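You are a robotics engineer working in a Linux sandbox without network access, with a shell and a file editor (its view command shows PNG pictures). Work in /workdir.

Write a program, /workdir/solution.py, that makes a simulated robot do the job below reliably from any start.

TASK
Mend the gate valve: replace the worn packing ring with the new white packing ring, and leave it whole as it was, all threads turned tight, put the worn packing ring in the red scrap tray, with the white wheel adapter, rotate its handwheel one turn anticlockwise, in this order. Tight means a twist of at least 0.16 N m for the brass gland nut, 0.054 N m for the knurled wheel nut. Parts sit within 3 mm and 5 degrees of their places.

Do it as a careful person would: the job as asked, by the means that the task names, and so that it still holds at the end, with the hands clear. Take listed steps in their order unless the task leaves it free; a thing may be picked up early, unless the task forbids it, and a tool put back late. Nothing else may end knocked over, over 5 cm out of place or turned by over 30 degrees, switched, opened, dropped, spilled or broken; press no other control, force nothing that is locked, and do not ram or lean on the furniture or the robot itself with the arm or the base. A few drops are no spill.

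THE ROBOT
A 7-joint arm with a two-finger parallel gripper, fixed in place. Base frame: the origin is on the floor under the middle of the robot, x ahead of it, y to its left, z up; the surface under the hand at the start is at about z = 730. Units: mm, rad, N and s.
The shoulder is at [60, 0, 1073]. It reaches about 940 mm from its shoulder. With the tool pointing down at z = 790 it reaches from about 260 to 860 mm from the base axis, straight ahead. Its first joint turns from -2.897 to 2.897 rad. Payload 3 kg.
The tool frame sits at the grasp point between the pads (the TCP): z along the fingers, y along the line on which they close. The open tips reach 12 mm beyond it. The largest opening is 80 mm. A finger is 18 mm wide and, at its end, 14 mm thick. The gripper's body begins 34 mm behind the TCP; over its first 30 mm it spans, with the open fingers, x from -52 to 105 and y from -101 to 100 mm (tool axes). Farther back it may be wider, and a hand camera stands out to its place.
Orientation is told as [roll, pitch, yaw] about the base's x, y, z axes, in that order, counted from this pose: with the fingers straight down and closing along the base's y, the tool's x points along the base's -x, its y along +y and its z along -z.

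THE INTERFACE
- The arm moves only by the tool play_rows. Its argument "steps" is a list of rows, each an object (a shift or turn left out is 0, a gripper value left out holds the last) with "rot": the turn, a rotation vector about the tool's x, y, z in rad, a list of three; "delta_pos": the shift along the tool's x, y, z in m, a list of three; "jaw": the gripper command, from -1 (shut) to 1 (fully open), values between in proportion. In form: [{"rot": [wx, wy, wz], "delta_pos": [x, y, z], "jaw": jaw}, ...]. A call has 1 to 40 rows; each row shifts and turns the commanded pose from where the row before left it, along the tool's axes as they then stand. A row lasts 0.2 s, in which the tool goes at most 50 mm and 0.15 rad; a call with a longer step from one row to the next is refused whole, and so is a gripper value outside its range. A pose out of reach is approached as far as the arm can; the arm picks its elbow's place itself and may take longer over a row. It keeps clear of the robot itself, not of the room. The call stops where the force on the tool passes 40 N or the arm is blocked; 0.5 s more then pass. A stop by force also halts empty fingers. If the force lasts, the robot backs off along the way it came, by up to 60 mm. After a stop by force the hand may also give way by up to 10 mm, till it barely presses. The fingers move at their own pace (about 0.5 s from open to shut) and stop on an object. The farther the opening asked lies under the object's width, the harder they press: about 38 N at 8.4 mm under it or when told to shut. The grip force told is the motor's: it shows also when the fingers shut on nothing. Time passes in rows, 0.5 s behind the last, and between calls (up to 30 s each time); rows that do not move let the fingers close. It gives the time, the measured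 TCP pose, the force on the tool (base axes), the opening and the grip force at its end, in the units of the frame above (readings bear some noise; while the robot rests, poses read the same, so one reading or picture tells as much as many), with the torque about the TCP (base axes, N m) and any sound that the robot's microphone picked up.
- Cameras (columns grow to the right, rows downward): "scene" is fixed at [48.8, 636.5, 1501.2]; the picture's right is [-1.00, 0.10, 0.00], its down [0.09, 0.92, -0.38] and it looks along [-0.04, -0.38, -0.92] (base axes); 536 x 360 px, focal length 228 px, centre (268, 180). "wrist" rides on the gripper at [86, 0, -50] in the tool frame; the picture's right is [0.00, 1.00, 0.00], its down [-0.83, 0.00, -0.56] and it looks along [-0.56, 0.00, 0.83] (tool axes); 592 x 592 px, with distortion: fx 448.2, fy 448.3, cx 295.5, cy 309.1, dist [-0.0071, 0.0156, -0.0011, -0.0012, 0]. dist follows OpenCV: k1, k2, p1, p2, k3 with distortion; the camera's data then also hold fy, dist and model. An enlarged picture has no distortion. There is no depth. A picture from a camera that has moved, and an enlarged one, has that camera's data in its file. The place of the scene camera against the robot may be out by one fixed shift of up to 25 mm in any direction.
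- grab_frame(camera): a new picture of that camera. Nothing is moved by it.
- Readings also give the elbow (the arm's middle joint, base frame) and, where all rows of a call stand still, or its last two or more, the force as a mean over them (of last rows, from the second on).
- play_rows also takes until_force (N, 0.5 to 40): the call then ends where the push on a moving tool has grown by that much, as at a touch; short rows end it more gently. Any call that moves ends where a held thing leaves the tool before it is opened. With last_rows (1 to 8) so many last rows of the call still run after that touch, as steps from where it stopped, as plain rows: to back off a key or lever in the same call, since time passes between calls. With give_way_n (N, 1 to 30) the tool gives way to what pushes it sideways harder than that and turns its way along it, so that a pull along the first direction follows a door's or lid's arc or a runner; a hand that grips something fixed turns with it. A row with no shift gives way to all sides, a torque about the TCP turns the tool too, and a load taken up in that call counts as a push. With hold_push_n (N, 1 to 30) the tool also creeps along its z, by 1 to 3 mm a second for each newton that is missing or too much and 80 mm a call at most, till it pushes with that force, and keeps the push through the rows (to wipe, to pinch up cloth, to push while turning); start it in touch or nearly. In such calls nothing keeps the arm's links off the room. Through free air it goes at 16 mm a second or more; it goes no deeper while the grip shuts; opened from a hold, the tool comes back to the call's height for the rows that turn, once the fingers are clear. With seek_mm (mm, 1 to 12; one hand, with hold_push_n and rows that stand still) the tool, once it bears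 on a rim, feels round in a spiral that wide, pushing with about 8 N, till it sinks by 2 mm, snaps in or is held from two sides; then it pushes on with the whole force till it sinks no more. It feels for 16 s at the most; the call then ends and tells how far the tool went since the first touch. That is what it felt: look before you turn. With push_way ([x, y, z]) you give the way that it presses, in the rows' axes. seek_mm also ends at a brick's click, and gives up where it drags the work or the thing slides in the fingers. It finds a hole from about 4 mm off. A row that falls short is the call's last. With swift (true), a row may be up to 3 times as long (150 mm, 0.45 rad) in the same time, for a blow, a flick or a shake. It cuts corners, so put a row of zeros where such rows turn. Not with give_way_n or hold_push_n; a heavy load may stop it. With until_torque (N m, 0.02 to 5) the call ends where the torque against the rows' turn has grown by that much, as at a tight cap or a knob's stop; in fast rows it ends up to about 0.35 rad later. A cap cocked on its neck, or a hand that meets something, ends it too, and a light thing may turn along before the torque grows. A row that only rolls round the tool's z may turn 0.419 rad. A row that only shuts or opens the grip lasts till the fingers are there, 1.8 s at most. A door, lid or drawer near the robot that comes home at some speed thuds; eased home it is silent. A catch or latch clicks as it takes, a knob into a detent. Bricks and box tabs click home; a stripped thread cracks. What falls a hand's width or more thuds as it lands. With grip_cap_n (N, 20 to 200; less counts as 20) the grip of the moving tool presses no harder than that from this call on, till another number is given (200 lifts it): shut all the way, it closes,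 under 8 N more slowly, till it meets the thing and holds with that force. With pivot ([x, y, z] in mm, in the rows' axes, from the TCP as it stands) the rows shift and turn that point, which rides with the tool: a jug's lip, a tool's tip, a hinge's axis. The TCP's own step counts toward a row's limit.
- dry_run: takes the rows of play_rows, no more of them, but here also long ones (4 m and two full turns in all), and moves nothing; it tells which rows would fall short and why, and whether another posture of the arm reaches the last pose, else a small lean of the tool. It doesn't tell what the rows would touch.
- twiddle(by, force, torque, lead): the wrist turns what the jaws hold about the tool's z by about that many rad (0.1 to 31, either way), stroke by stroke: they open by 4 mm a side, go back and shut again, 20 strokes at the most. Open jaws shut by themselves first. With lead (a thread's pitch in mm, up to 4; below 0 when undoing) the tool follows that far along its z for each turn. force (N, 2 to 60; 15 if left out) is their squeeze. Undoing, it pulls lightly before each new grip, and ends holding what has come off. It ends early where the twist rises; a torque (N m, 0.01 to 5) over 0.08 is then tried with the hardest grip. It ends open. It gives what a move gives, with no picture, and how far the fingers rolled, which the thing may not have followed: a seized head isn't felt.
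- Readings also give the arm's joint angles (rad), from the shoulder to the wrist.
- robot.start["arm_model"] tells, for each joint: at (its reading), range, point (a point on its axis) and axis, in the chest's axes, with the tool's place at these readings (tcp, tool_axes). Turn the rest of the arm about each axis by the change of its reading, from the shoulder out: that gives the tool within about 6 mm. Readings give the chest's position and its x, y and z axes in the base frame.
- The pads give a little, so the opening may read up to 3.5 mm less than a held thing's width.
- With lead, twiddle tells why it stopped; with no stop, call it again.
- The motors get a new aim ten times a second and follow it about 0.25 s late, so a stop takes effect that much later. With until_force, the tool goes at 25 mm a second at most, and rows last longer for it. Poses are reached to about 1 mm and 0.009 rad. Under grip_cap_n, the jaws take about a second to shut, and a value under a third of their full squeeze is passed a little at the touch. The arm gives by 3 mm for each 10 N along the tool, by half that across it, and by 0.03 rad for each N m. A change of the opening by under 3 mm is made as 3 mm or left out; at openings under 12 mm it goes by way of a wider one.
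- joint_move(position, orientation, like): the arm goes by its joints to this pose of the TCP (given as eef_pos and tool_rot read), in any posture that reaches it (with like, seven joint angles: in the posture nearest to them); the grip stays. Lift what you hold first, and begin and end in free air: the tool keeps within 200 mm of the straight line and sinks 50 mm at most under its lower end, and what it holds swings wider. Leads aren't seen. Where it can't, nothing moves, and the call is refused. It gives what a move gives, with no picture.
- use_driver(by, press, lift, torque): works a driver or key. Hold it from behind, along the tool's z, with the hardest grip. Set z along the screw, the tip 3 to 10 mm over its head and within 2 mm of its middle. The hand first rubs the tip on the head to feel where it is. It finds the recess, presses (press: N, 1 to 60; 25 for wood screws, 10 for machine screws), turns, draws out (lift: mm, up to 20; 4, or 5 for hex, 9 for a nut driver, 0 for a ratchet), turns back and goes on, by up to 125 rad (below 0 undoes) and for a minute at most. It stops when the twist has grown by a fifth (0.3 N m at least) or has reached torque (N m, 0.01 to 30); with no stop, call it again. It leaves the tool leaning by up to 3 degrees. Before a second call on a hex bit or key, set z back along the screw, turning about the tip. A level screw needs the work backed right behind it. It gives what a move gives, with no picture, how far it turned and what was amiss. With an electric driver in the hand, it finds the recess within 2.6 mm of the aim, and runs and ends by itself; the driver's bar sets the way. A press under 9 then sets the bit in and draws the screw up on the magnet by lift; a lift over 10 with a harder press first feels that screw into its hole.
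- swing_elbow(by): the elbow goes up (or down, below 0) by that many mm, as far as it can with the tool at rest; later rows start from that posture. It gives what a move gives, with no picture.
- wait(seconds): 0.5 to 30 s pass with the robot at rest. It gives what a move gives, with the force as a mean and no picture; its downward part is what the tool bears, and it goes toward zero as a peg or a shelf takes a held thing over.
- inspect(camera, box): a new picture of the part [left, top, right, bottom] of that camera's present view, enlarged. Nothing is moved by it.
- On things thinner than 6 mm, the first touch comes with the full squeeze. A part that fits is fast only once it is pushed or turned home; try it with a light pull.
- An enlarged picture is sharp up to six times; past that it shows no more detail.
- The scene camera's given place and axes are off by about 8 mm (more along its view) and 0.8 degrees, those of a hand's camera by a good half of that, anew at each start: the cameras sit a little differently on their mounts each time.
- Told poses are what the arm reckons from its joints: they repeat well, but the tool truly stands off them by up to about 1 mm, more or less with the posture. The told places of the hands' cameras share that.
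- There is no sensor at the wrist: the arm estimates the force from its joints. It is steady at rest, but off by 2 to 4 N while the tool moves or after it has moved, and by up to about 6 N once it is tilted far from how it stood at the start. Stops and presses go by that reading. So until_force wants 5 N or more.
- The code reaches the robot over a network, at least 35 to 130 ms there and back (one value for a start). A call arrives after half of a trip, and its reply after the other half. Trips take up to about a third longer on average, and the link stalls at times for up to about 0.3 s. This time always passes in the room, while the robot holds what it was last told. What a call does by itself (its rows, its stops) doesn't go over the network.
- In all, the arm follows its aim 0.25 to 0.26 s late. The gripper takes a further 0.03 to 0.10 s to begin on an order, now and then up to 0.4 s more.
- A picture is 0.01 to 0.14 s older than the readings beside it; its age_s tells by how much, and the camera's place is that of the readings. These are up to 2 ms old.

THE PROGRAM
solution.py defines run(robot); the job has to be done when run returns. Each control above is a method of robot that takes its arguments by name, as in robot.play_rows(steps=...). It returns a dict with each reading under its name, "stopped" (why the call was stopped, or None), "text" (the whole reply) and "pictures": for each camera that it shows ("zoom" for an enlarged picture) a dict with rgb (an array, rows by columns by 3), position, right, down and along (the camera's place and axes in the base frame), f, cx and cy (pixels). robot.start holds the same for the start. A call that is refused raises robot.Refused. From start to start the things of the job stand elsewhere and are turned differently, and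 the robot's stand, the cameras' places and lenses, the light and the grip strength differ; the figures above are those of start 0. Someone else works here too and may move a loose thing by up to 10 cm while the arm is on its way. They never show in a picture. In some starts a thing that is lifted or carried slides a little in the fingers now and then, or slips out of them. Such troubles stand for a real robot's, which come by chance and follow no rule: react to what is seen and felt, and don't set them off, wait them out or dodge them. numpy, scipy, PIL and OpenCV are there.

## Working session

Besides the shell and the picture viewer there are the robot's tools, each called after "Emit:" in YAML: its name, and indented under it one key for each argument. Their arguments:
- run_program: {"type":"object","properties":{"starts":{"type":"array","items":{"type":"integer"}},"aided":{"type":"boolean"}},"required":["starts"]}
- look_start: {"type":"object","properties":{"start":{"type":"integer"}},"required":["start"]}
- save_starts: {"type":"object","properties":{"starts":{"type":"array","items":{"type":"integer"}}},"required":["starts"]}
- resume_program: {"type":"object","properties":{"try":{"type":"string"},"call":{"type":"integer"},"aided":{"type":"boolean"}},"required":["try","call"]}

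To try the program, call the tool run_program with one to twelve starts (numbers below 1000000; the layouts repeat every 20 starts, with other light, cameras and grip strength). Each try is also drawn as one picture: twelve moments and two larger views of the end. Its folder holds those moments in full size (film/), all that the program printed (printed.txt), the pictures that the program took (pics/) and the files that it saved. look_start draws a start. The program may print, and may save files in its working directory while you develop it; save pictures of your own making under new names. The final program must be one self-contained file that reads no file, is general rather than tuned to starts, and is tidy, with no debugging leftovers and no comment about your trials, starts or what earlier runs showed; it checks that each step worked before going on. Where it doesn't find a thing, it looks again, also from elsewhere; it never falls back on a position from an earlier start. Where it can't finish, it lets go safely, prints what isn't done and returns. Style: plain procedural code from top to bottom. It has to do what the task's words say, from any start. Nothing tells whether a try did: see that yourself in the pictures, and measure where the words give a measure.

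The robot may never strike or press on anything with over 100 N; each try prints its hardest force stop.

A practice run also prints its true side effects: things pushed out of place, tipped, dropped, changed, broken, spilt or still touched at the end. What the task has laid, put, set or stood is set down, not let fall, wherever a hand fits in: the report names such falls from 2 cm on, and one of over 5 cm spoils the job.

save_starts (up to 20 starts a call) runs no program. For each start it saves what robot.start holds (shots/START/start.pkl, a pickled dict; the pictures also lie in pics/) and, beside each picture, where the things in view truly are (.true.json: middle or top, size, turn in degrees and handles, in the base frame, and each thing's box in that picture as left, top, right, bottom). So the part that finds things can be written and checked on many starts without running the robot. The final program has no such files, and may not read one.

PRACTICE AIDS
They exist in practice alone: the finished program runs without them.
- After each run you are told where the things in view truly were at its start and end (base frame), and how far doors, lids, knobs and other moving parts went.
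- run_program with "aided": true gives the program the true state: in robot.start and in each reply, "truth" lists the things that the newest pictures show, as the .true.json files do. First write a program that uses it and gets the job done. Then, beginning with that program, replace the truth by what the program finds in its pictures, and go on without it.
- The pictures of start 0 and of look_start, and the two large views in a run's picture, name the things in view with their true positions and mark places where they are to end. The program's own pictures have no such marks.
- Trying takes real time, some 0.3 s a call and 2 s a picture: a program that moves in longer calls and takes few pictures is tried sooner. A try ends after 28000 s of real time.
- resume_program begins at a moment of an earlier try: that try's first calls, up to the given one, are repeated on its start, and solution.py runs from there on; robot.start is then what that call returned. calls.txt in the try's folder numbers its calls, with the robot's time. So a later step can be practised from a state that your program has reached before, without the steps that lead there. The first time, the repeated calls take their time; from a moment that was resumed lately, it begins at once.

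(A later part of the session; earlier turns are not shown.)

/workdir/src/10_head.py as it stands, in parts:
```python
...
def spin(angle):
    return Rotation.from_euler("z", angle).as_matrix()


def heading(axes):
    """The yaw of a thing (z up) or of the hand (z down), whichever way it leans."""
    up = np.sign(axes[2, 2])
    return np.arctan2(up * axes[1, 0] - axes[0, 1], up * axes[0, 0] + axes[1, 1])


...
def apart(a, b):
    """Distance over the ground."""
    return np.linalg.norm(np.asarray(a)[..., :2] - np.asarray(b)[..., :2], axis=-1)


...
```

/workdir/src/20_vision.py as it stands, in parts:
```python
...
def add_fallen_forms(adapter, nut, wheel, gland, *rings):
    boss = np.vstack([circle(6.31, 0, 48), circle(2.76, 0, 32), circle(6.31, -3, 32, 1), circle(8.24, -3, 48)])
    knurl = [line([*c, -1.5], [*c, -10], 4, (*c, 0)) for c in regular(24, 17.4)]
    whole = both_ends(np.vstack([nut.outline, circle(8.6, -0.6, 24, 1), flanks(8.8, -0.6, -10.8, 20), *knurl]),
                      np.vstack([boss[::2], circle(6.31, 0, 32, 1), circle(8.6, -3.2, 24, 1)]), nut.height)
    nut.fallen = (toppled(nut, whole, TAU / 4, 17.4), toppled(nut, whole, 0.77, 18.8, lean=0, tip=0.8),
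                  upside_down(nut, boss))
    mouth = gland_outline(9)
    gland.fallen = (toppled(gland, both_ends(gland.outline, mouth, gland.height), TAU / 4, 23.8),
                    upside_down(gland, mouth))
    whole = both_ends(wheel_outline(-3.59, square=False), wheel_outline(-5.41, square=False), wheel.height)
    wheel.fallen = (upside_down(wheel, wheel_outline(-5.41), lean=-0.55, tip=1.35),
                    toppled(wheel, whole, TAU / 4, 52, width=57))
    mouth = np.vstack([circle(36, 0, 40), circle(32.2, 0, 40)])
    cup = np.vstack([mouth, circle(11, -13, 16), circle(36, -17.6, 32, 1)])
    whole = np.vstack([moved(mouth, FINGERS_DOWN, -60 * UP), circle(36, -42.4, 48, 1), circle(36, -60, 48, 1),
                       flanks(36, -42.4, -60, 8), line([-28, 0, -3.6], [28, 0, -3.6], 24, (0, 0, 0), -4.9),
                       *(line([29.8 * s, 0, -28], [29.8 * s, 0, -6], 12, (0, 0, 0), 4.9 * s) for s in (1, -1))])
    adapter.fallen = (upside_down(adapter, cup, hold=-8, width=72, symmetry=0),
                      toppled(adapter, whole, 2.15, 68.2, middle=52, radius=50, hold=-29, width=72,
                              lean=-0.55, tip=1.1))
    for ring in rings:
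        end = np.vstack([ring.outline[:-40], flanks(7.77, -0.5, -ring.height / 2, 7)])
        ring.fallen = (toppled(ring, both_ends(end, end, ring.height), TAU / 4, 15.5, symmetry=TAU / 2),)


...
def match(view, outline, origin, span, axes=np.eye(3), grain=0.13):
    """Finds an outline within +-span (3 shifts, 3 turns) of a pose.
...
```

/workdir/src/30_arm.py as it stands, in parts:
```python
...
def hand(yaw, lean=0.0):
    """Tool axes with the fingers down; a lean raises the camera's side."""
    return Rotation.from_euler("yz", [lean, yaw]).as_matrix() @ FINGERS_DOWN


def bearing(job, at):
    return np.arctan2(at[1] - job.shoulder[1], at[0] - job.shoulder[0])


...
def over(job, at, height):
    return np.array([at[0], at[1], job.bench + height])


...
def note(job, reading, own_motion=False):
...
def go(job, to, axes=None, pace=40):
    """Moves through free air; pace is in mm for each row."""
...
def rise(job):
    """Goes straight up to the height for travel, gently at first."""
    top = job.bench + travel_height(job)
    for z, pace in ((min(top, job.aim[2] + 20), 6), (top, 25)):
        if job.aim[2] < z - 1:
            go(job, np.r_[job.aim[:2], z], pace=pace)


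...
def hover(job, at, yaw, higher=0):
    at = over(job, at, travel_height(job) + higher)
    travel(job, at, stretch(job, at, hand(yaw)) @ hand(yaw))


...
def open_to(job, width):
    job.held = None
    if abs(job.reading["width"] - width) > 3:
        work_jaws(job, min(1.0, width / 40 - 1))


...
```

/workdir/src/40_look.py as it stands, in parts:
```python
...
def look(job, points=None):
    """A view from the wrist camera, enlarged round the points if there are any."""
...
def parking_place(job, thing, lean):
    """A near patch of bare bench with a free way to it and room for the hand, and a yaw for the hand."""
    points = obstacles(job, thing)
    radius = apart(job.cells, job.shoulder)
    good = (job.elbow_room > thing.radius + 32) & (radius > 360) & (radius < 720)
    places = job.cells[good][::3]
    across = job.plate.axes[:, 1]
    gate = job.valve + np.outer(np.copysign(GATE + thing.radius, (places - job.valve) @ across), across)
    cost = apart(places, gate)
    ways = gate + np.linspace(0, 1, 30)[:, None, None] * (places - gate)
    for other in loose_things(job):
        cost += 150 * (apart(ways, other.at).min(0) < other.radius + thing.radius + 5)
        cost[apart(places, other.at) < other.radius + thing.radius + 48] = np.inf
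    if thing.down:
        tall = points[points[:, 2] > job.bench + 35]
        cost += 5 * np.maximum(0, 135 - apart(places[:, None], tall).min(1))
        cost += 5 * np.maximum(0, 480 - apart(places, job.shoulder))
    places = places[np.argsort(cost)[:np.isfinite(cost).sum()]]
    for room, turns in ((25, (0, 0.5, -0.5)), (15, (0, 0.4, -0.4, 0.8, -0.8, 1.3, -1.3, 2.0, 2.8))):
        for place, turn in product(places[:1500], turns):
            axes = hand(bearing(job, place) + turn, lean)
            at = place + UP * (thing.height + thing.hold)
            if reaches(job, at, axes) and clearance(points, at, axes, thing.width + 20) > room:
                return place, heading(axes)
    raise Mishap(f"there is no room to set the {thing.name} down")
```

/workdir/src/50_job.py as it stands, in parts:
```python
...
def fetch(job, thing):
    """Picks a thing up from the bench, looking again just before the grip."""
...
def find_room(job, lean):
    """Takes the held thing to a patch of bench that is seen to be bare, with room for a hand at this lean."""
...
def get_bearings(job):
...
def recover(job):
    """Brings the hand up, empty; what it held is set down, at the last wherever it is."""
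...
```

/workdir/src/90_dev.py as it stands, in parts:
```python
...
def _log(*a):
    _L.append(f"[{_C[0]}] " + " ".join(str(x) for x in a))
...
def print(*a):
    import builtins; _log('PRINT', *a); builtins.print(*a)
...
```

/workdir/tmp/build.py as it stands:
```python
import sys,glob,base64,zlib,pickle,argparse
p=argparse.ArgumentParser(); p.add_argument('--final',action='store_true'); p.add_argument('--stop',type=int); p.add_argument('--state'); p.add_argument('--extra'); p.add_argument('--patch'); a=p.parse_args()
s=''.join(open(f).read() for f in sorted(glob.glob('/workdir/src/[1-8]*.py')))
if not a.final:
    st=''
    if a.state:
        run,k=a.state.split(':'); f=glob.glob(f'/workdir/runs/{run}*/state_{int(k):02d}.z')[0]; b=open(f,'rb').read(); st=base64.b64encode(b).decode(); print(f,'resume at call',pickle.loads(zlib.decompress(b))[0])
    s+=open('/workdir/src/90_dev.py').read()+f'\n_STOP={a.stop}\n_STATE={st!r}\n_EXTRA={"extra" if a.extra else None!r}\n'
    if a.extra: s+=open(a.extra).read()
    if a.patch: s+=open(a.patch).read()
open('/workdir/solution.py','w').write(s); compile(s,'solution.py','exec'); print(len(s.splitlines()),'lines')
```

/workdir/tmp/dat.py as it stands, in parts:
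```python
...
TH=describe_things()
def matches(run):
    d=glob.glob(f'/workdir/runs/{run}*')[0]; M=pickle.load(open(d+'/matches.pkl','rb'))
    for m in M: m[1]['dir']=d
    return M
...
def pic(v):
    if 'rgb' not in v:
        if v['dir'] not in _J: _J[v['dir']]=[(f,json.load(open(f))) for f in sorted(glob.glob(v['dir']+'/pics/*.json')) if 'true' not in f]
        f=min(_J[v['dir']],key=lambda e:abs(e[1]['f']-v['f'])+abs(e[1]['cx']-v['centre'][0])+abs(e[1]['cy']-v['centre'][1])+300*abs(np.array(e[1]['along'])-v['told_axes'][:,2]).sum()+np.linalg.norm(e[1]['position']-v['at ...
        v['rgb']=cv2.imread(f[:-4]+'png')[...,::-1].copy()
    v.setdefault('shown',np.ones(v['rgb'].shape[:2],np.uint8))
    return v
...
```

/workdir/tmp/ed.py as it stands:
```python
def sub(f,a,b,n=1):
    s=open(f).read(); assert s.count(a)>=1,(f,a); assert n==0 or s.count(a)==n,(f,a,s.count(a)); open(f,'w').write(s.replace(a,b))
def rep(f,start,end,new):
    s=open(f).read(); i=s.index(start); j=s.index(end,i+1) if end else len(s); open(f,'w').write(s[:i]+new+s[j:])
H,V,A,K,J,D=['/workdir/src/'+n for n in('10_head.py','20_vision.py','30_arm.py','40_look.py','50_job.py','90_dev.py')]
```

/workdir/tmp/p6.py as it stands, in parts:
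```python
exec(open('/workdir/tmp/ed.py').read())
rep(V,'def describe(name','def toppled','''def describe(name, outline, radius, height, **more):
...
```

View /workdir/tmp/a.png

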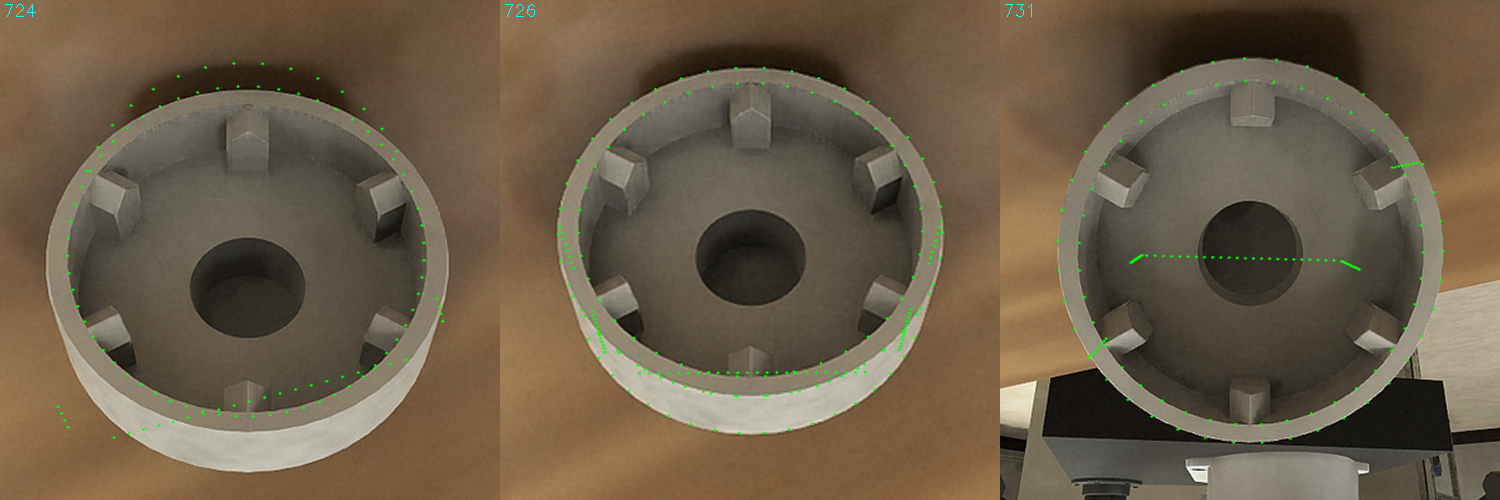

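```bash
cd /workdir; cat > tmp/x.py <<'E'
exec(open('tmp/ed.py').read())
sub(V,'24, (0, 0, 0), -4.9),','24, (0, -1, 1), -4.9),')
sub(V,'12, (0, 0, 0), 4.9 * s) for s in (1, -1))])','12, (0, -1, 1), 4.9 * s) for s in (1, -1))])')
sub(V,'''radius=50, hold=-29, width=72,
                              lean=-0.55, tip=1.1))''','''radius=50, hold=-29, width=72, tip=1.2))''')
sub(K,'np.maximum(0, 480 - apart(places, job.shoulder))','np.maximum(0, 540 - apart(places, job.shoulder))')
E
python3 tmp/x.py; cat > tmp/t26.py <<'E'
exec(open('/workdir/tmp/t8.py').read())
f=TH['adapter'].fallen[1]
for run in ('041_start60','040_start9'):
  k=0
  for n,v,o,sp,ax,r in matches(run):
    t=[x for x in v['truth'] if 'adapter' in x['name'] and 'centre' in x and x['tilt']==124]
    if n=='adapter/side' and t and apart(t[0]['centre'],r[0])<35 and k<5:
        k+=1; pic(v); print(v['call'],round(r[2],2),round(match(v,f.outline,o,sp,ax,f.grain)[2],2),end=' | ')
E
python3 tmp/t26.py; python3 tmp/build.py --state 039_start60:12
```

```text
722 0.89 0.89 | 726 0.69 0.83 | 729 0.69 0.83 | 731 0.42 0.8 | 749 0.88 0.88 | 90 0.7 0.78 | 94 0.64 0.84 | 97 0.64 0.83 | 99 0.59 0.73 | 169 0.7 0.79 | /workdir/runs/039_start60/state_12.z resume at call 648
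1636 lines
```

Emit:
resume_program:
  try: "039_start60"
  call: 648
  aided: true

```text
start 60: the program ran to its end; ended at 1002 s after 85 calls; force stops 0; side effects: none; picture: runs/042_start60/film.png
truly, at the start (base frame, mm): white packing ring middle [187.0, 612.0, 748.0], turned -45.0 degrees; brass gland nut middle [364.0, 407.0, 824.0], turned -45.0 degrees; red practice handwheel middle [364.0, 407.0, 855.0], turned -45.0 degrees; knurled wheel nut middle [364.0, 407.0, 866.0], turned -45.0 degrees; red scrap tray top [324.0, 624.0, 734.0], turned 4.0 degrees; white wheel adapter middle [579.0, 438.0, 760.0], turned 123.0 degrees; red scrap tray middle [324.0, 624.0, 743.0], turned 4.0 degrees
truly, at the end (base frame, mm): brass gland nut middle [364.0, 407.0, 824.0], turned -10.0 degrees; red practice handwheel middle [364.0, 407.0, 855.0], turned -46.0 degrees; knurled wheel nut middle [364.0, 407.0, 866.0], turned 180.0 degrees; red scrap tray top [324.0, 624.0, 734.0], turned 4.0 degrees; white wheel adapter middle [580.0, 437.0, 760.0], turned 123.0 degrees; leaflet middle [580.0, 699.0, 863.0], turned -52.0 degrees; red scrap tray middle [324.0, 624.0, 743.0], turned 4.0 degrees
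truly, parts that move: brass valve stem turns from 0 (shut) to 1440 (open) degrees: 0 at the start, 0 to 359.2 on the way, 359.2 at the end
DONE sim 1001.6 calls 733 real 153
```

```bash
cd /workdir; cat > tmp/e9.py <<'E'

def state(job, part):
    hover(job, part.at, bearing(job, part.at), 120); look(job)
    k = [n for n, v in vars(job).items() if v is part][0]
    t = [x.get('tilt') for x in _TR if _KEY[k] in x['name'] and 'centre' in x]
    return k, t and t[0]
_tip = tip_over; _N = [0]
def tip_over(job, form):
    _N[0] += 1; return _tip(job, form)
def right(job, part):
    before = state(job, part); _N[0] = 0; t = job.reading['time']
    _log('STEP right', part.name)
    ok = _carry(job, 'right', search, part)
    print(*before, '->', state(job, part)[1], 'tips', _N[0], '%.0f s' % (job.reading['time'] - t)); return ok
def extra(job):
    get_bearings(job)
    rng = np.random.default_rng(int(job.robot.start['pictures']['wrist']['rgb'].sum()))
    a = job.adapter
    for k in range(4):
        try:
            fetch(job, a); a.down = True
            place = find_room(job, 1.2); a.down = False
            yaw = heading(job.aim_axes)
            go(job, job.aim, hand(yaw, rng.uniform(.9, 1.35)) @ spin(rng.uniform(-.5, .5)))
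            go(job, over(job, place, rng.uniform(110, 160)))
            open_to(job, 80); note(job, job.robot.wait(seconds=2)); rise(job); go(job, job.aim, hand(yaw))
            a.at, a.axes = over(job, a.at, 60), np.eye(3)
        except (Mishap, job.robot.Refused) as e:
            print('SETUP', str(e)[:70]); a.down = False; recover(job)
        if not right(job, a): return
    print('tidy', _carry(job, 'tidy', tidy_up, a))
def _carry(job, name, step, *things):
    for _ in range(3):
        try:
            step(job, *things); return True
        except (Mishap, job.robot.Refused) as mishap:
            print(f"  {str(mishap)[:64]}."); recover(job)
            if 'nowhere' in str(mishap): break
    return False
E
python3 tmp/build.py --extra tmp/e9.py
```

```text
1675 lines
```

Emit:
run_program:
  starts: [0,1,3,7,13]
  aided: true

```text
start 0: the program ran to its end; ended at 867 s after 689 calls; force stops 0; side effects: none; picture: runs/043_start0/film.png
truly, at the start (base frame, mm): brass gland nut middle [364.0, 407.0, 824.0], turned -45.0 degrees; red practice handwheel middle [364.0, 407.0, 855.0], turned -45.0 degrees; knurled wheel nut middle [364.0, 407.0, 866.0], turned -45.0 degrees; red scrap tray top [324.0, 624.0, 734.0], turned 4.0 degrees; white wheel adapter middle [579.0, 438.0, 760.0], turned 123.0 degrees; brass valve stem middle [364.0, 407.0, 839.0], turned to -0.0 degrees (shut 0.0, open 1440.0); red scrap tray middle [324.0, 624.0, 743.0], turned 4.0 degrees
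truly, at the end (base frame, mm): red practice handwheel middle [364.0, 407.0, 855.0], turned -45.0 degrees; knurled wheel nut middle [364.0, 407.0, 866.0], turned -45.0 degrees; red scrap tray top [324.0, 624.0, 734.0], turned 4.0 degrees; white wheel adapter middle [479.0, 601.0, 752.0], turned -148.0 degrees; leaflet middle [579.0, 699.0, 863.0], turned -52.0 degrees; red scrap tray middle [324.0, 624.0, 743.0], turned 4.0 degrees
truly, parts that move: brass valve stem turns from 0 (shut) to 1440 (open) degrees: -0 at the start, -0 to -0 on the way, -0 at the end; blue kit box inner wall turns from 90 (shut) to 0 (open) degrees: 0 at the start, 0 to 0 on the way, 0 at the end; blue kit box wall top turns from 90 (shut) to 0 (open) degrees: 0 at the start, 0 to 0 on the way, 0 at the end; blue kit box right front ear turns from 90 (shut) to 0 (open) degrees: 0 at the start, 0 to 0 on the way, 0 at the end; blue kit box front wall turns from 90 (shut) to 0 (open) degrees: -0 at the start, -0 to -0 on the way, -0 at the end; blue kit box left front ear turns from 90 (shut) to 0 (open) degrees: 0 at the start, 0 to 0 on the way, 0 at the end
adapter 124 -> 0 tips 2 139 s
SETUP the wheel adapter slipped out of the fingers
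adapter 124 -> 0 tips 1 61 s
SETUP the wheel adapter slipped out of the fingers
  the grip on the wheel adapter missed.
  the wheel adapter is nowhere to be seen.
adapter 124 -> 124 tips 1 503 s

start 1: the program ran to its end; ended at 554 s after 450 calls; force stops 0; side effects: none; picture: runs/043_start1/film.png
truly, at the start (base frame, mm): white packing ring middle [465.0, 350.0, 748.0], turned -90.0 degrees; brass gland nut middle [445.0, 80.0, 824.0], turned -90.0 degrees; red practice handwheel middle [445.0, 80.0, 855.0], turned -90.0 degrees; knurled wheel nut middle [445.0, 80.0, 866.0], turned -90.0 degrees; red scrap tray top [576.0, 210.0, 734.0], turned 145.0 degrees; white wheel adapter middle [545.0, 11.0, 760.0], turned 108.0 degrees; brass valve stem middle [445.0, 80.0, 839.0], turned to -0.0 degrees (shut 0.0, open 1440.0); red scrap tray middle [576.0, 210.0, 743.0], turned 145.0 degrees
truly, at the end (base frame, mm): brass gland nut middle [445.0, 80.0, 824.0], turned -90.0 degrees; red practice handwheel middle [445.0, 80.0, 855.0], turned -90.0 degrees; knurled wheel nut middle [445.0, 80.0, 866.0], turned -90.0 degrees; red scrap tray top [576.0, 210.0, 734.0], turned 145.0 degrees; white wheel adapter middle [622.0, -164.0, 765.0], turned 49.0 degrees; leaflet middle [787.0, 172.0, 863.0], turned -98.0 degrees
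truly, parts that move: brass valve stem turns from 0 (shut) to 1440 (open) degrees: -0 at the start, -0 to -0 on the way, -0 at the end; blue kit box inner wall turns from 90 (shut) to 0 (open) degrees: 0 at the start, 0 to 0 on the way, 0 at the end; blue kit box wall top turns from 90 (shut) to 0 (open) degrees: 0 at the start, 0 to 0 on the way, 0 at the end; blue kit box front wall turns from 90 (shut) to 0 (open) degrees: -0 at the start, -0 to -0 on the way, -0 at the end; blue kit box right front ear turns from 90 (shut) to 0 (open) degrees: 0 at the start, 0 to 0 on the way, 0 at the end; blue kit box left front ear turns from 90 (shut) to 0 (open) degrees: 0 at the start, 0 to 0 on the way, 0 at the end; blue kit box right side turns from 90 (shut) to 0 (open) degrees: 0 at the start, 0 to 0 on the way, 0 at the end; blue kit box left side turns from 90 (shut) to 0 (open) degrees: 0 at the start, 0 to 0 on the way, 0 at the end
adapter 124 -> 0 tips 1 63 s
adapter 0 -> 0 tips 0 9 s
  the wheel adapter is nowhere to be seen.
adapter 90 -> 90 tips 0 302 s

start 3: the program ran to its end; ended at 467 s after 325 calls; force stops 0; side effects: none; picture: runs/043_start3/film.png
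truly, at the start (base frame, mm): white packing ring middle [465.0, 250.0, 748.0], turned -90.0 degrees; brass gland nut middle [445.0, -20.0, 824.0], turned -90.0 degrees; red practice handwheel middle [445.0, -20.0, 855.0], turned -90.0 degrees; knurled wheel nut middle [445.0, -20.0, 866.0], turned -90.0 degrees; red scrap tray top [617.0, 48.0, 734.0], turned 130.0 degrees; white wheel adapter middle [583.0, -197.0, 760.0], turned -97.0 degrees; brass valve stem middle [445.0, -20.0, 839.0], turned to -0.0 degrees (shut 0.0, open 1440.0); red scrap tray middle [617.0, 48.0, 743.0], turned 130.0 degrees; leaflet middle [816.0, -53.0, 863.0], turned -90.0 degrees
truly, at the end (base frame, mm): white packing ring middle [465.0, 250.0, 748.0], turned -90.0 degrees; brass gland nut middle [445.0, -20.0, 824.0], turned -90.0 degrees; red practice handwheel middle [445.0, -20.0, 855.0], turned -90.0 degrees; knurled wheel nut middle [445.0, -20.0, 866.0], turned -90.0 degrees; red scrap tray top [617.0, 48.0, 734.0], turned 130.0 degrees; white wheel adapter middle [444.0, -384.0, 760.0], turned 122.0 degrees; yellow ring carton middle [465.0, -610.0, 739.0], turned -10.0 degrees; blue kit box inner wall middle [485.0, -712.0, 731.0], turned to 0.0 degrees (shut 90.0, open 0.0)
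truly, parts that move: brass valve stem turns from 0 (shut) to 1440 (open) degrees: -0 at the start, -0 to -0 on the way, -0 at the end; blue kit box inner wall turns from 90 (shut) to 0 (open) degrees: 0 at the start, 0 to 0 on the way, 0 at the end; blue kit box front wall turns from 90 (shut) to 0 (open) degrees: -0 at the start, -0 to -0 on the way, -0 at the end; blue kit box right front ear turns from 90 (shut) to 0 (open) degrees: 0 at the start, 0 to 0 on the way, 0 at the end; blue kit box wall top turns from 90 (shut) to 0 (open) degrees: 0 at the start, 0 to 0 on the way, 0 at the end; blue kit box left front ear turns from 90 (shut) to 0 (open) degrees: 0 at the start, 0 to 0 on the way, 0 at the end
  there is no room to set the wheel adapter down.
While recovering: there is no room to set the wheel adapter down.
While recovering: there is no room to set the wheel adapter down.
While recovering: there is no room to set the wheel adapter down.
  there is no room to set the wheel adapter down.
While recovering: there is no room to set the wheel adapter down.
While recovering: there is no room to set the wheel adapter down.
While recovering: there is no room to set the wheel adapter down.
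  there is no room to set the wheel adapter down.
While recovering: there is no room to set the wheel adapter down.
While recovering: there is no room to set the wheel adapter down.
While recovering: there is no room to set the wheel adapter down.
adapter 180 -> 180 tips 3 377 s

start 7: the program ran to its end; ended at 735 s after 570 calls; force stops 0; side effects: none; picture: runs/043_start7/film.png
truly, at the start (base frame, mm): brass gland nut middle [364.0, 477.0, 824.0], turned -45.0 degrees; red practice handwheel middle [364.0, 477.0, 855.0], turned -45.0 degrees; red scrap tray top [410.0, 658.0, 734.0], turned -81.0 degrees; white wheel adapter middle [578.0, 357.0, 760.0], turned 130.0 degrees
truly, at the end (base frame, mm): brass gland nut middle [364.0, 477.0, 824.0], turned -45.0 degrees; red practice handwheel middle [364.0, 477.0, 855.0], turned -45.0 degrees; red scrap tray top [410.0, 658.0, 734.0], turned -81.0 degrees; white wheel adapter middle [580.0, 357.0, 760.0], turned 131.0 degrees; red scrap tray middle [410.0, 658.0, 743.0], turned -81.0 degrees; yellow ring carton middle [795.0, 74.0, 739.0], turned 35.0 degrees; leaflet middle [599.0, 750.0, 863.0], turned -47.0 degrees
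truly, parts that move: brass valve stem turns from 0 (shut) to 1440 (open) degrees: -0 at the start, -0 to -0 on the way, -0 at the end; blue kit box inner wall turns from 90 (shut) to 0 (open) degrees: 0 at the start, 0 to 0 on the way, 0 at the end; blue kit box wall top turns from 90 (shut) to 0 (open) degrees: 0 at the start, 0 to 0 on the way, 0 at the end; blue kit box right front ear turns from 90 (shut) to 0 (open) degrees: 0 at the start, 0 to 0 on the way, 0 at the end; blue kit box front wall turns from 90 (shut) to 0 (open) degrees: -0 at the start, -0 to -0 on the way, -0 at the end; blue kit box left front ear turns from 90 (shut) to 0 (open) degrees: 0 at the start, 0 to 0 on the way, 0 at the end; blue kit box left side turns from 90 (shut) to 0 (open) degrees: 0 at the start, 0 to 0 on the way, 0 at the end
adapter 180 -> 0 tips 2 105 s
  the arm fell short of its aim (out of reach).
adapter 124 -> 0 tips 2 261 s
adapter 180 -> 0 tips 2 113 s
SETUP the wheel adapter slipped out of the fingers
adapter 0 -> 0 tips 0 13 s
  the wheel adapter slipped out of the fingers.
tidy True

start 13: the program ran to its end; ended at 477 s after 343 calls; force stops 0; side effects: none; picture: runs/043_start13/film.png
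truly, at the start (base frame, mm): white packing ring middle [258.0, 612.0, 748.0], turned -45.0 degrees; brass gland nut middle [435.0, 407.0, 824.0], turned -45.0 degrees; red practice handwheel middle [435.0, 407.0, 855.0], turned -45.0 degrees; knurled wheel nut middle [435.0, 407.0, 866.0], turned -45.0 degrees; red scrap tray top [461.0, 558.0, 734.0], turned 88.0 degrees; white wheel adapter middle [638.0, 347.0, 760.0], turned -142.0 degrees
truly, at the end (base frame, mm): white packing ring middle [258.0, 612.0, 748.0], turned -45.0 degrees; brass gland nut middle [435.0, 407.0, 824.0], turned -45.0 degrees; red practice handwheel middle [435.0, 407.0, 855.0], turned -45.0 degrees; knurled wheel nut middle [435.0, 407.0, 866.0], turned -45.0 degrees; red scrap tray top [461.0, 558.0, 734.0], turned 88.0 degrees; white wheel adapter middle [553.0, 186.0, 752.0], turned -69.0 degrees
truly, parts that move: brass valve stem turns from 0 (shut) to 1440 (open) degrees: -0 at the start, -0 to -0 on the way, -0 at the end; blue kit box inner wall turns from 90 (shut) to 0 (open) degrees: 0 at the start, 0 to 0 on the way, 0 at the end; blue kit box right front ear turns from 90 (shut) to 0 (open) degrees: 0 at the start, 0 to 0 on the way, 0 at the end; blue kit box wall top turns from 90 (shut) to 0 (open) degrees: 0 at the start, 0 to 0 on the way, 0 at the end; blue kit box front wall turns from 90 (shut) to 0 (open) degrees: -0 at the start, -0 to -0 on the way, -0 at the end; blue kit box right side turns from 90 (shut) to 0 (open) degrees: 0 at the start, 0 to 0 on the way, 0 at the end; blue kit box left front ear turns from 90 (shut) to 0 (open) degrees: 0 at the start, 0 to 0 on the way, 0 at the end; blue kit box right back ear turns from 90 (shut) to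 0 (open) degrees: 0 at the start, 0 to 0 on the way, 0 at the end
  there is no room to set the wheel adapter down.
While recovering: there is no room to set the wheel adapter down.
While recovering: there is no room to set the wheel adapter down.
While recovering: there is no room to set the wheel adapter down.
  there is no room to set the wheel adapter down.
While recovering: there is no room to set the wheel adapter down.
While recovering: there is no room to set the wheel adapter down.
While recovering: there is no room to set the wheel adapter down.
  there is no room to set the wheel adapter down.
While recovering: there is no room to set the wheel adapter down.
While recovering: there is no room to set the wheel adapter down.
While recovering: there is no room to set the wheel adapter down.
adapter 124 -> 124 tips 3 386 s
```

```bash
cd /workdir && wc -l src/* && cat src/10_head.py && cat tmp/build.py
```

```text
   65 src/10_head.py
  396 src/20_vision.py
  260 src/30_arm.py
  385 src/40_look.py
  436 src/50_job.py
   90 src/90_dev.py
 1632 total
"""Repacks a gate valve, scraps the worn ring and opens the valve by one turn.

Units are mm, rad and N; places are in the robot's base frame. Things are found
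by matching their edges in the pictures of the wrist camera.
"""
from itertools import product
from types import SimpleNamespace

import cv2
import numpy as np
from scipy.optimize import least_squares
from scipy.spatial.transform import Rotation

TAU = 2 * np.pi
UP = np.array([0.0, 0.0, 1.0])
FINGERS_DOWN = np.diag([-1.0, 1.0, -1.0])

BENCH = 730.0           # rough height of the bench top
STEM_TIP = 140.0        # heights over the bench top
TRAVEL = 172.0
OVERVIEW = 310.0
GATE = 60.0             # a load keeps this far from the middle of the pipe
FINGER_TIP = 12.0       # along the tool from the TCP
PALM = -34.0
WRIST = (88.0, 207.0)    # from the wrist joint to the TCP, across and along the tool
ARM_LENGTH = 703.0      # the wrist joint keeps within this of the shoulder
WRIST_RANGE = (-1.8, 3.35)   # the hand's yaw against the bearing of the arm
GIVE = 0.3              # the arm yields by so many mm for each N along the tool
NO_ROOM = -7.0          # a reckoned gap round the hand at which it is sure to touch
SURE = 0.5              # least score of a match
PLAY = 0.19             # the adapter's free turn on the handwheel, either way
TURN_TOLERANCE = 0.07
TRIES = 8


class Mishap(Exception):
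    """A step went wrong and has to be tried again."""


def spin(angle):
    return Rotation.from_euler("z", angle).as_matrix()


def heading(axes):
    """The yaw of a thing (z up) or of the hand (z down), whichever way it leans."""
    up = np.sign(axes[2, 2])
    return np.arctan2(up * axes[1, 0] - axes[0, 1], up * axes[0, 0] + axes[1, 1])


def tilt(axes):
    return np.arccos(np.clip(axes[2, 2], -1, 1))


def wrap(angle, period=TAU):
    return (angle + period / 2) % period - period / 2


def apart(a, b):
    """Distance over the ground."""
    return np.linalg.norm(np.asarray(a)[..., :2] - np.asarray(b)[..., :2], axis=-1)


def box(low, high):
    return np.array(list(product(*zip(low, high))), float)

import sys,glob,base64,zlib,pickle,argparse
p=argparse.ArgumentParser(); p.add_argument('--final',action='store_true'); p.add_argument('--stop',type=int); p.add_argument('--state'); p.add_argument('--extra'); p.add_argument('--patch'); a=p.parse_args()
s=''.join(open(f).read() for f in sorted(glob.glob('/workdir/src/[1-8]*.py')))
if not a.final:
    st=''
    if a.state:
        run,k=a.state.split(':'); f=glob.glob(f'/workdir/runs/{run}*/state_{int(k):02d}.z')[0]; b=open(f,'rb').read(); st=base64.b64encode(b).decode(); print(f,'resume at call',pickle.loads(zlib.decompress(b))[0])
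    s+=open('/workdir/src/90_dev.py').read()+f'\n_STOP={a.stop}\n_STATE={st!r}\n_EXTRA={"extra" if a.extra else None!r}\n'
    if a.extra: s+=open(a.extra).read()
    if a.patch: s+=open(a.patch).read()
open('/workdir/solution.py','w').write(s); compile(s,'solution.py','exec'); print(len(s.splitlines()),'lines')
```

```bash
cd /workdir && cat src/50_job.py
```

```text
# ---------------------------------------------------------------- handling

def close_in(job, to, thing):
    """Lowers the open hand over a thing to the place for gripping it."""
    settle(job)
    if feel_down(job, to[2], pace=4):
        if job.at[2] > to[2] + 2:
            raise Mishap(f"the hand met something on its way to the {thing.name}")
        go(job, job.at + UP * 2.0)
    settle(job)


def fetch(job, thing):
    """Picks a thing up from the bench, looking again just before the grip."""
    for _ in range(4):
        pose = bench_grip(job, thing)
        offset, turn = (pose.at - thing.at) @ thing.axes, thing.axes.T @ pose.axes
        hover(job, pose.at, heading(pose.axes))
        open_to(job, pose.opening)
        if sight_on_bench(job, thing, thing.at, thing.axes, (8, 8, 4), turn=0.3):
            if pose.room < NO_ROOM:
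                raise Mishap(f"there is no room for the hand at the {thing.name}")
            first = thing.at
            at = first + thing.axes @ offset
            travel(job, over(job, at, max(first[2] - job.bench + 22, 42)), thing.axes @ turn)
            if sight_on_bench(job, thing, first, thing.axes, (3, 3, 3)):
                at += (thing.at - first) * [0.5, 0.5, 1]
                go(job, np.r_[at[:2], job.aim[2]], thing.axes @ turn)
                thing.shunned += (heading(pose.axes),)
                close_in(job, at, thing)
                grip(job, thing)
                thing.shunned = ()
                thing.home = thing.home or (over(job, thing.at, 0), heading(thing.axes))
                return rise(job)
        if thing.down:
            break
        search(job, thing)
    raise Mishap(f"the {thing.name} does not stay where it is seen")


def present(job, top, yaw):
    """Holds the thing upright with the middle of its top at a place; tells whether it is seen to be so."""
    thing = job.held
    for looked in range(4):
        if looked and not sight_in_hand(job):
            break
        axes = thing.axes if tilt(thing.axes) > 0.035 else spin(heading(thing.axes))
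        if looked and thing not in (job.wheel, job.adapter):
            yaw = heading(thing.axes)
        elif looked:
            yaw += TAU / 6 * round(wrap(heading(thing.axes) - yaw) / (TAU / 6))
        turn = spin(yaw) @ axes.T
        turn = stretch(job, top + turn @ (job.at - thing.at), turn @ job.aim_axes) @ turn
        to = top + turn @ (job.at - thing.at)
        small = np.linalg.norm(to - job.at) < 1.5 and Rotation.from_matrix(turn).magnitude() < 0.04
        travel(job, to, turn @ job.aim_axes)
        settle(job)
        if looked and small:
            return True
    return False


def set_down(job, place, yaw, opening):
    """Stands the held thing on the surface at place, by touch, and lets go."""
    thing = job.held
    present(job, place + UP * (thing.height + 32), yaw)
    standing = job.aim[2] - 32
    if feel_down(job, standing + 6 + thing.radius * tilt(thing.axes), pace=5):
        raise Mishap(f"the hand met something while setting the {thing.name} down")
    feel_down(job, standing - 2.5, pace=0.7, force=6)
    open_to(job, opening)
    thing.at, thing.axes = np.r_[thing.at[:2], place[2] + thing.height], spin(heading(thing.axes))
    thing.mounted = False
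    rise(job)


def find_room(job, lean):
    """Takes the held thing to a patch of bench that is seen to be bare, with room for a hand at this lean."""
    thing = job.held
    for _ in range(TRIES):
        place, yaw = parking_place(job, thing, lean)
        travel(job, over(job, place, TRAVEL + 40), hand(yaw, max(0, np.arcsin(job.aim_axes[2, 0]))))
        view = look(job)
        rim = bulk(job, thing, 4)
        hide(view, np.vstack([rim, rim - UP * thing.height]))
        patch = job.cells[apart(job.cells, place) < thing.radius + 26]
        taken = patch[sample(view, view["shown"] & ~coloured(view, "wood"), patch) > 0]
        if len(taken) < 3:
            return place
        job.elbow_room[apart(job.cells, taken.mean(0)) < 70] = 0
    raise Mishap(f"there is no room to set the {thing.name} down")


def park(job):
    thing = job.held
    place = find_room(job, np.arcsin(job.aim_axes[:, 0] @ thing.axes[:, 2]))
    set_down(job, place, heading(thing.axes), thing.width + 16)


def tip_over(job, form):
    """Takes a fallen part with the hand leaning one way, and sets it down with the hand leaning the other way."""
    fetch(job, form)
    place = find_room(job, form.tip)
    yaw = heading(job.aim_axes)
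    go(job, job.aim, hand(yaw, form.tip))
    go(job, over(job, place, 60), pace=25)
    feel_down(job, job.bench + 15 + 67 * max(0, form.tip - 0.9), pace=2, force=6)
    open_to(job, form.width + 16)
    rise(job)
    go(job, job.aim, hand(yaw))


def search(job, thing):
    """Finds a thing that is not where it was thought to be, and stands it up if it has fallen over."""
    for _ in range(TRIES):
        form = spot(job, thing)
        if form is thing:
            return
        if bench_grip(job, form).room < 5:
            form = as_lump(form)
        try:
            tip_over(job, form)
        finally:
            thing.at = form.at
    raise Mishap(f"the {thing.name} does not stand up")


def reach_for(job, part, wrist=0.0):
    """Puts the open fingers round a part on the stem."""
    lean = part.lean if part.at[2] < job.bench + part.seat + 4 else 0.0
    hold = 8.3 if lean else part.hold
    at = np.r_[job.valve[:2], part.at[2] + hold]
    yaw = yaws_for(job, at, part, wrist)[0]
    open_to(job, part.width + 20)
    travel(job, over(job, at, max(STEM_TIP + 25, at[2] - job.bench + 15)), hand(yaw, lean))
    go(job, at + UP * 15, pace=10)
    close_in(job, at, part)


def unscrew(job, nut):
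    """Undoes a nut by half turns till it follows a light pull, and keeps hold of it."""
    reach_for(job, nut, wrist=-0.8)
    for _ in range(10):
        grip(job, nut)
        swing(job, np.pi, climb=nut.lead / 2, pace=0.35)
        level = job.at[2]
        go(job, job.aim + UP * 3.5)
        if job.at[2] > level + 2.2:
            return
        go(job, job.aim - UP * 3.5)
        open_to(job, nut.width + 13)
        swing(job, -np.pi, pace=0.4)
        settle(job)
    raise Mishap(f"the {nut.name} has not come off its thread")


def lift_off(job, part):
    """Takes a part that has been sighted on the stem."""
    if part.lead:
        unscrew(job, part)
    else:
        reach_for(job, part)
        grip(job, part)
    free = STEM_TIP + 6 + part.height + job.at[2] - part.at[2]
    go(job, over(job, job.aim, max(free, job.aim[2] - job.bench + 20)), pace=4)
    part.mounted = False
    sight_in_hand(job)


def pick_up(job, thing):
    """Takes a thing from the stem or from the bench, wherever it is."""
    if thing.mounted and sight_on_stem(job, thing):
        return lift_off(job, thing)
    if thing.mounted:
        search(job, thing)
    fetch(job, thing)


def press(job, force, **options):
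    """Pushes along the fingers with a steady force and eases off again; returns what is heard."""
    note(job, job.robot.play_rows(steps=[{}] * 8, hold_push_n=force, **options), own_motion=True)
    heard = job.reading.get("heard") or ""
    check_hold(job)
    if "passed its limit" not in (job.reading["stopped"] or ""):
        job.aim = job.at + job.axes[:, 2] * GIVE * force
        follow(job, [(job.at, job.aim_axes)])
    return heard


def thread_on(job, yaw):
    """Lowers the held part along the stem as far as it is to go, feeling for the way where it catches."""
    part = job.held
    clear = max(STEM_TIP, job.nut.seat * job.nut.mounted) + 4 + part.height
    for _ in range(3):
        if not present(job, over(job, job.valve, clear), yaw):
            raise Mishap(f"the {part.name} is not seen to sit still in the fingers")
        above = job.aim[2]
        goal = max(above - clear + part.seat + part.rest, job.bench + STEM_TIP + PALM + 3.5)
        if not feel_down(job, goal + 4, pace=2):
            feel_down(job, goal - 1.5 * (part.rest > 0), pace=0.8, force=7)
        for _ in range(3):
            if job.at[2] > goal + 3:
                press(job, 7, seek_mm=2.5)
        if job.at[2] < goal + 3:
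            if part is not job.wheel or any("snap" in press(job, force) for force in (25, 30)):
                return
        go(job, np.r_[job.aim[:2], above], pace=4)
    raise Mishap(f"the {part.name} does not go onto the stem")


def tighten(job, part):
    for _ in range(4):
        reach_for(job, part)
        reading = job.robot.twiddle(by=21.0, force=part.pinch, lead=part.lead, torque=part.torque)
        stop = note(job, reading, own_motion=True) or ""
        open_to(job, part.width + 20)
        rise(job)
        if not sight_on_stem(job, part):
            raise Mishap(f"the {part.name} is no longer seen on the stem")
        if "torque asked for" in stop:
            return
    raise Mishap(f"the {part.name} does not get tight")


def height_error(job, part):
    return part.at[2] - job.bench - part.seat


# ---------------------------------------------------------------- the steps of the job

def get_bearings(job):
    open_to(job, 80)
    find_valve(job)
    calibrate(job)
    if not sight_on_stem(job, job.crown):
        raise Mishap("the handwheel is not seen")
    job.shut = heading(job.crown.axes)
    find_plate(job)
    survey(job)


def take_off(job, part):
    if not (part.mounted and sight_on_stem(job, part)):
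        return search(job, part)
    seen = heading(part.axes)
    lift_off(job, part)
    if part is job.wheel:
        job.square = seen + TAU / 6 * round(wrap(heading(part.axes) - seen) / (TAU / 6))
    park(job)


def put_on(job, part):
    if not (part.mounted and sight_on_stem(job, part)) or height_error(job, part) > part.rest + 1.5:
        pick_up(job, part)
        yaw = bearing(job, job.valve) - heading(job.aim_axes) + heading(part.axes)
        if part is job.wheel:
            fits = within_range(job, job.valve, job.square - heading(part.axes) + heading(job.aim_axes))
            yaw = job.square if fits else job.square + np.pi
        thread_on(job, yaw)
        open_to(job, part.width + 16)
        part.mounted = True
        rise(job)
        if not sight_on_stem(job, part) or height_error(job, part) > part.rest + 1.5:
            raise Mishap(f"the {part.name} does not sit in its place")
    if part.lead:
        tighten(job, part)
        if height_error(job, part) > 1.2:
            lift_off(job, part)
            raise Mishap(f"the {part.name} jammed before it was home")


def sight_tray(job):
    tray = job.tray
    hover(job, within_reach(job, tray.at), bearing(job, tray.at), higher=60)
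    return sight_on_bench(job, tray, tray.at, tray.axes, (12, 12, 4), turn=0.2)


def scrap(job, ring):
    tray = job.tray
    if not sight_tray(job):
        search(job, tray)
    fetch(job, ring)
    if not sight_tray(job):
        raise Mishap("the scrap tray is no longer where it was")
    floor = over(job, tray.at, 4)
    places = [floor + tray.axes @ [x, y, ring.height + ring.hold] for x, y in product((0, 18, -18), (0, 12, -12))]
    pose = best_grip(job, ring, places, floor[2], obstacles(job, tray), leans=(0,))
    yaw = heading(pose.axes) - heading(job.aim_axes) + heading(ring.axes)
    set_down(job, np.r_[pose.at[:2], floor[2]], yaw, ring.width + 10)
    if not (sight(job, ring, ring.at, ring.axes, (8, 8, 3)) and sight_tray(job)
            and (abs((ring.at - tray.at) @ tray.axes)[:2] < (46, 36)).all()):
        raise Mishap("the worn packing ring is not seen in the scrap tray")


def stroke(job, angle):
    """Drives the handwheel round with the seated adapter, and keeps count of its turn."""
    before = heading(job.axes)
    try:
        swing(job, angle)
    finally:
        went = wrap(heading(job.axes) - before - angle / 2) + angle / 2
        job.turned += went


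def take_again(job, angle):
    """Lets go of the seated adapter and takes it again with the hand turned by angle."""
    adapter, z = job.held, job.aim[2]
    open_to(job, adapter.width + 20)
    adapter.mounted = True
    rise(job)
    swing(job, angle)
    close_in(job, np.r_[job.aim[:2], z], adapter)
    grip(job, adapter)
    adapter.mounted = False


def turn_missing(job):
    """What is left of the one turn, going by the count and by how the wheel's lobes are seen to stand."""
    if not sight_on_stem(job, job.crown):
        raise Mishap("the handwheel is not seen")
    job.turned += wrap(heading(job.crown.axes) - job.shut - job.turned, TAU / 6)
    return TAU - job.turned


def put_back(job, thing):
    place, yaw = thing.home
    if not within_range(job, place, yaw - heading(thing.axes) + heading(job.aim_axes)):
        yaw += thing.symmetry
    set_down(job, place, yaw, thing.width + 20)


def is_home(job, thing):
    place, yaw = thing.home
    thing.axes = spin(yaw)
    hover(job, place, yaws_for(job, place, thing)[0])
    return sight_on_bench(job, thing, place + UP * thing.height, thing.axes, (12, 12, 4), turn=0.2)


def tidy_up(job, thing):
    if is_home(job, thing):
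        return
    search(job, thing)
    fetch(job, thing)
    put_back(job, thing)
    if not is_home(job, thing):
        raise Mishap(f"the {thing.name} is not seen where it was put")


def turn_wheel(job, adapter):
    if adapter.mounted:
        pick_up(job, adapter)
        put_back(job, adapter)
    missing = turn_missing(job)
    if abs(missing) < TURN_TOLERANCE:
        return
    way = np.sign(missing)
    pick_up(job, adapter)
    yaw = bearing(job, job.valve) + np.mean(WRIST_RANGE) - way * 1.6 - heading(job.aim_axes) + heading(adapter.axes)
    thread_on(job, yaw + wrap(heading(job.crown.axes) - yaw, TAU / 6))
    swing(job, way * PLAY)
    while abs(TAU - job.turned) > 2:
        stroke(job, way * min(abs(TAU - job.turned), np.pi))
        take_again(job, -way * np.pi)
    stroke(job, TAU - job.turned)
    swing(job, -way * PLAY)
    go(job, job.aim + UP * 32, pace=4)
    put_back(job, adapter)
    if abs(turn_missing(job)) > TURN_TOLERANCE:
        raise Mishap("the handwheel has not gone round by just one turn")


def recover(job):
    """Brings the hand up, empty; what it held is set down, at the last wherever it is."""
    for attempt in range(4):
        try:
            if job.held and attempt == 3:
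                feel_down(job, job.bench, pace=4, force=6)
            if job.held is None or attempt == 3:
                open_to(job, min(80, job.reading["width"] + 12))
            if attempt == 2:
                unwind(job)
            rise(job)
            if job.held is job.adapter and attempt == 0:
                put_back(job, job.adapter)
            elif job.held:
                park(job)
            return
        except (Mishap, job.robot.Refused) as mishap:
            print(f"While recovering: {mishap}.")


def begin(robot):
    job = SimpleNamespace(robot=robot, held=None, valve=None, bench=BENCH, white=np.array([0.07, 0.08]),
                          turned=0.0, clutter=np.empty((0, 3)), **describe_things())
    note(job, robot.start, own_motion=True)
    job.shoulder = np.add(robot.start["chest position"], robot.start["arm_model"]["point"][0])
    job.lens = robot.start["pictures"]["wrist"]
    told_axes = picture_axes(job.lens)
    job.lens_axes = job.axes.T @ told_axes
    job.mount = np.r_[(job.lens["position"] - job.at) @ told_axes, 0, 0, 0]
    return job


def plan(job):
    steps = [("find the valve and the things", get_bearings)]
    steps += [(f"take the {part.name} off", take_off, part)
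              for part in (job.nut, job.wheel, job.gland, job.collar, job.worn)]
    steps += [(f"put the {part.name} on", put_on, part)
              for part in (job.new, job.collar, job.gland, job.wheel, job.nut)]
    steps += [("put the worn packing ring in the scrap tray", scrap, job.worn),
              ("turn the handwheel", turn_wheel, job.adapter),
              ("put the wheel adapter back", tidy_up, job.adapter)]
    return steps


def carry_out(job, name, step, *things):
    for _ in range(TRIES):
        try:
            step(job, *things)
            return True
        except (Mishap, job.robot.Refused) as mishap:
            print(f"Trouble with '{name}': {mishap}.")
            recover(job)
    return False


def run(robot):
    job = begin(robot)
    steps = plan(job)
    while steps and carry_out(job, *steps[0]):
        steps.pop(0)
    if steps:
        print("Not done: " + "; ".join(step[0] for step in steps) + ".")
    else:
        print("The job is done.")
```

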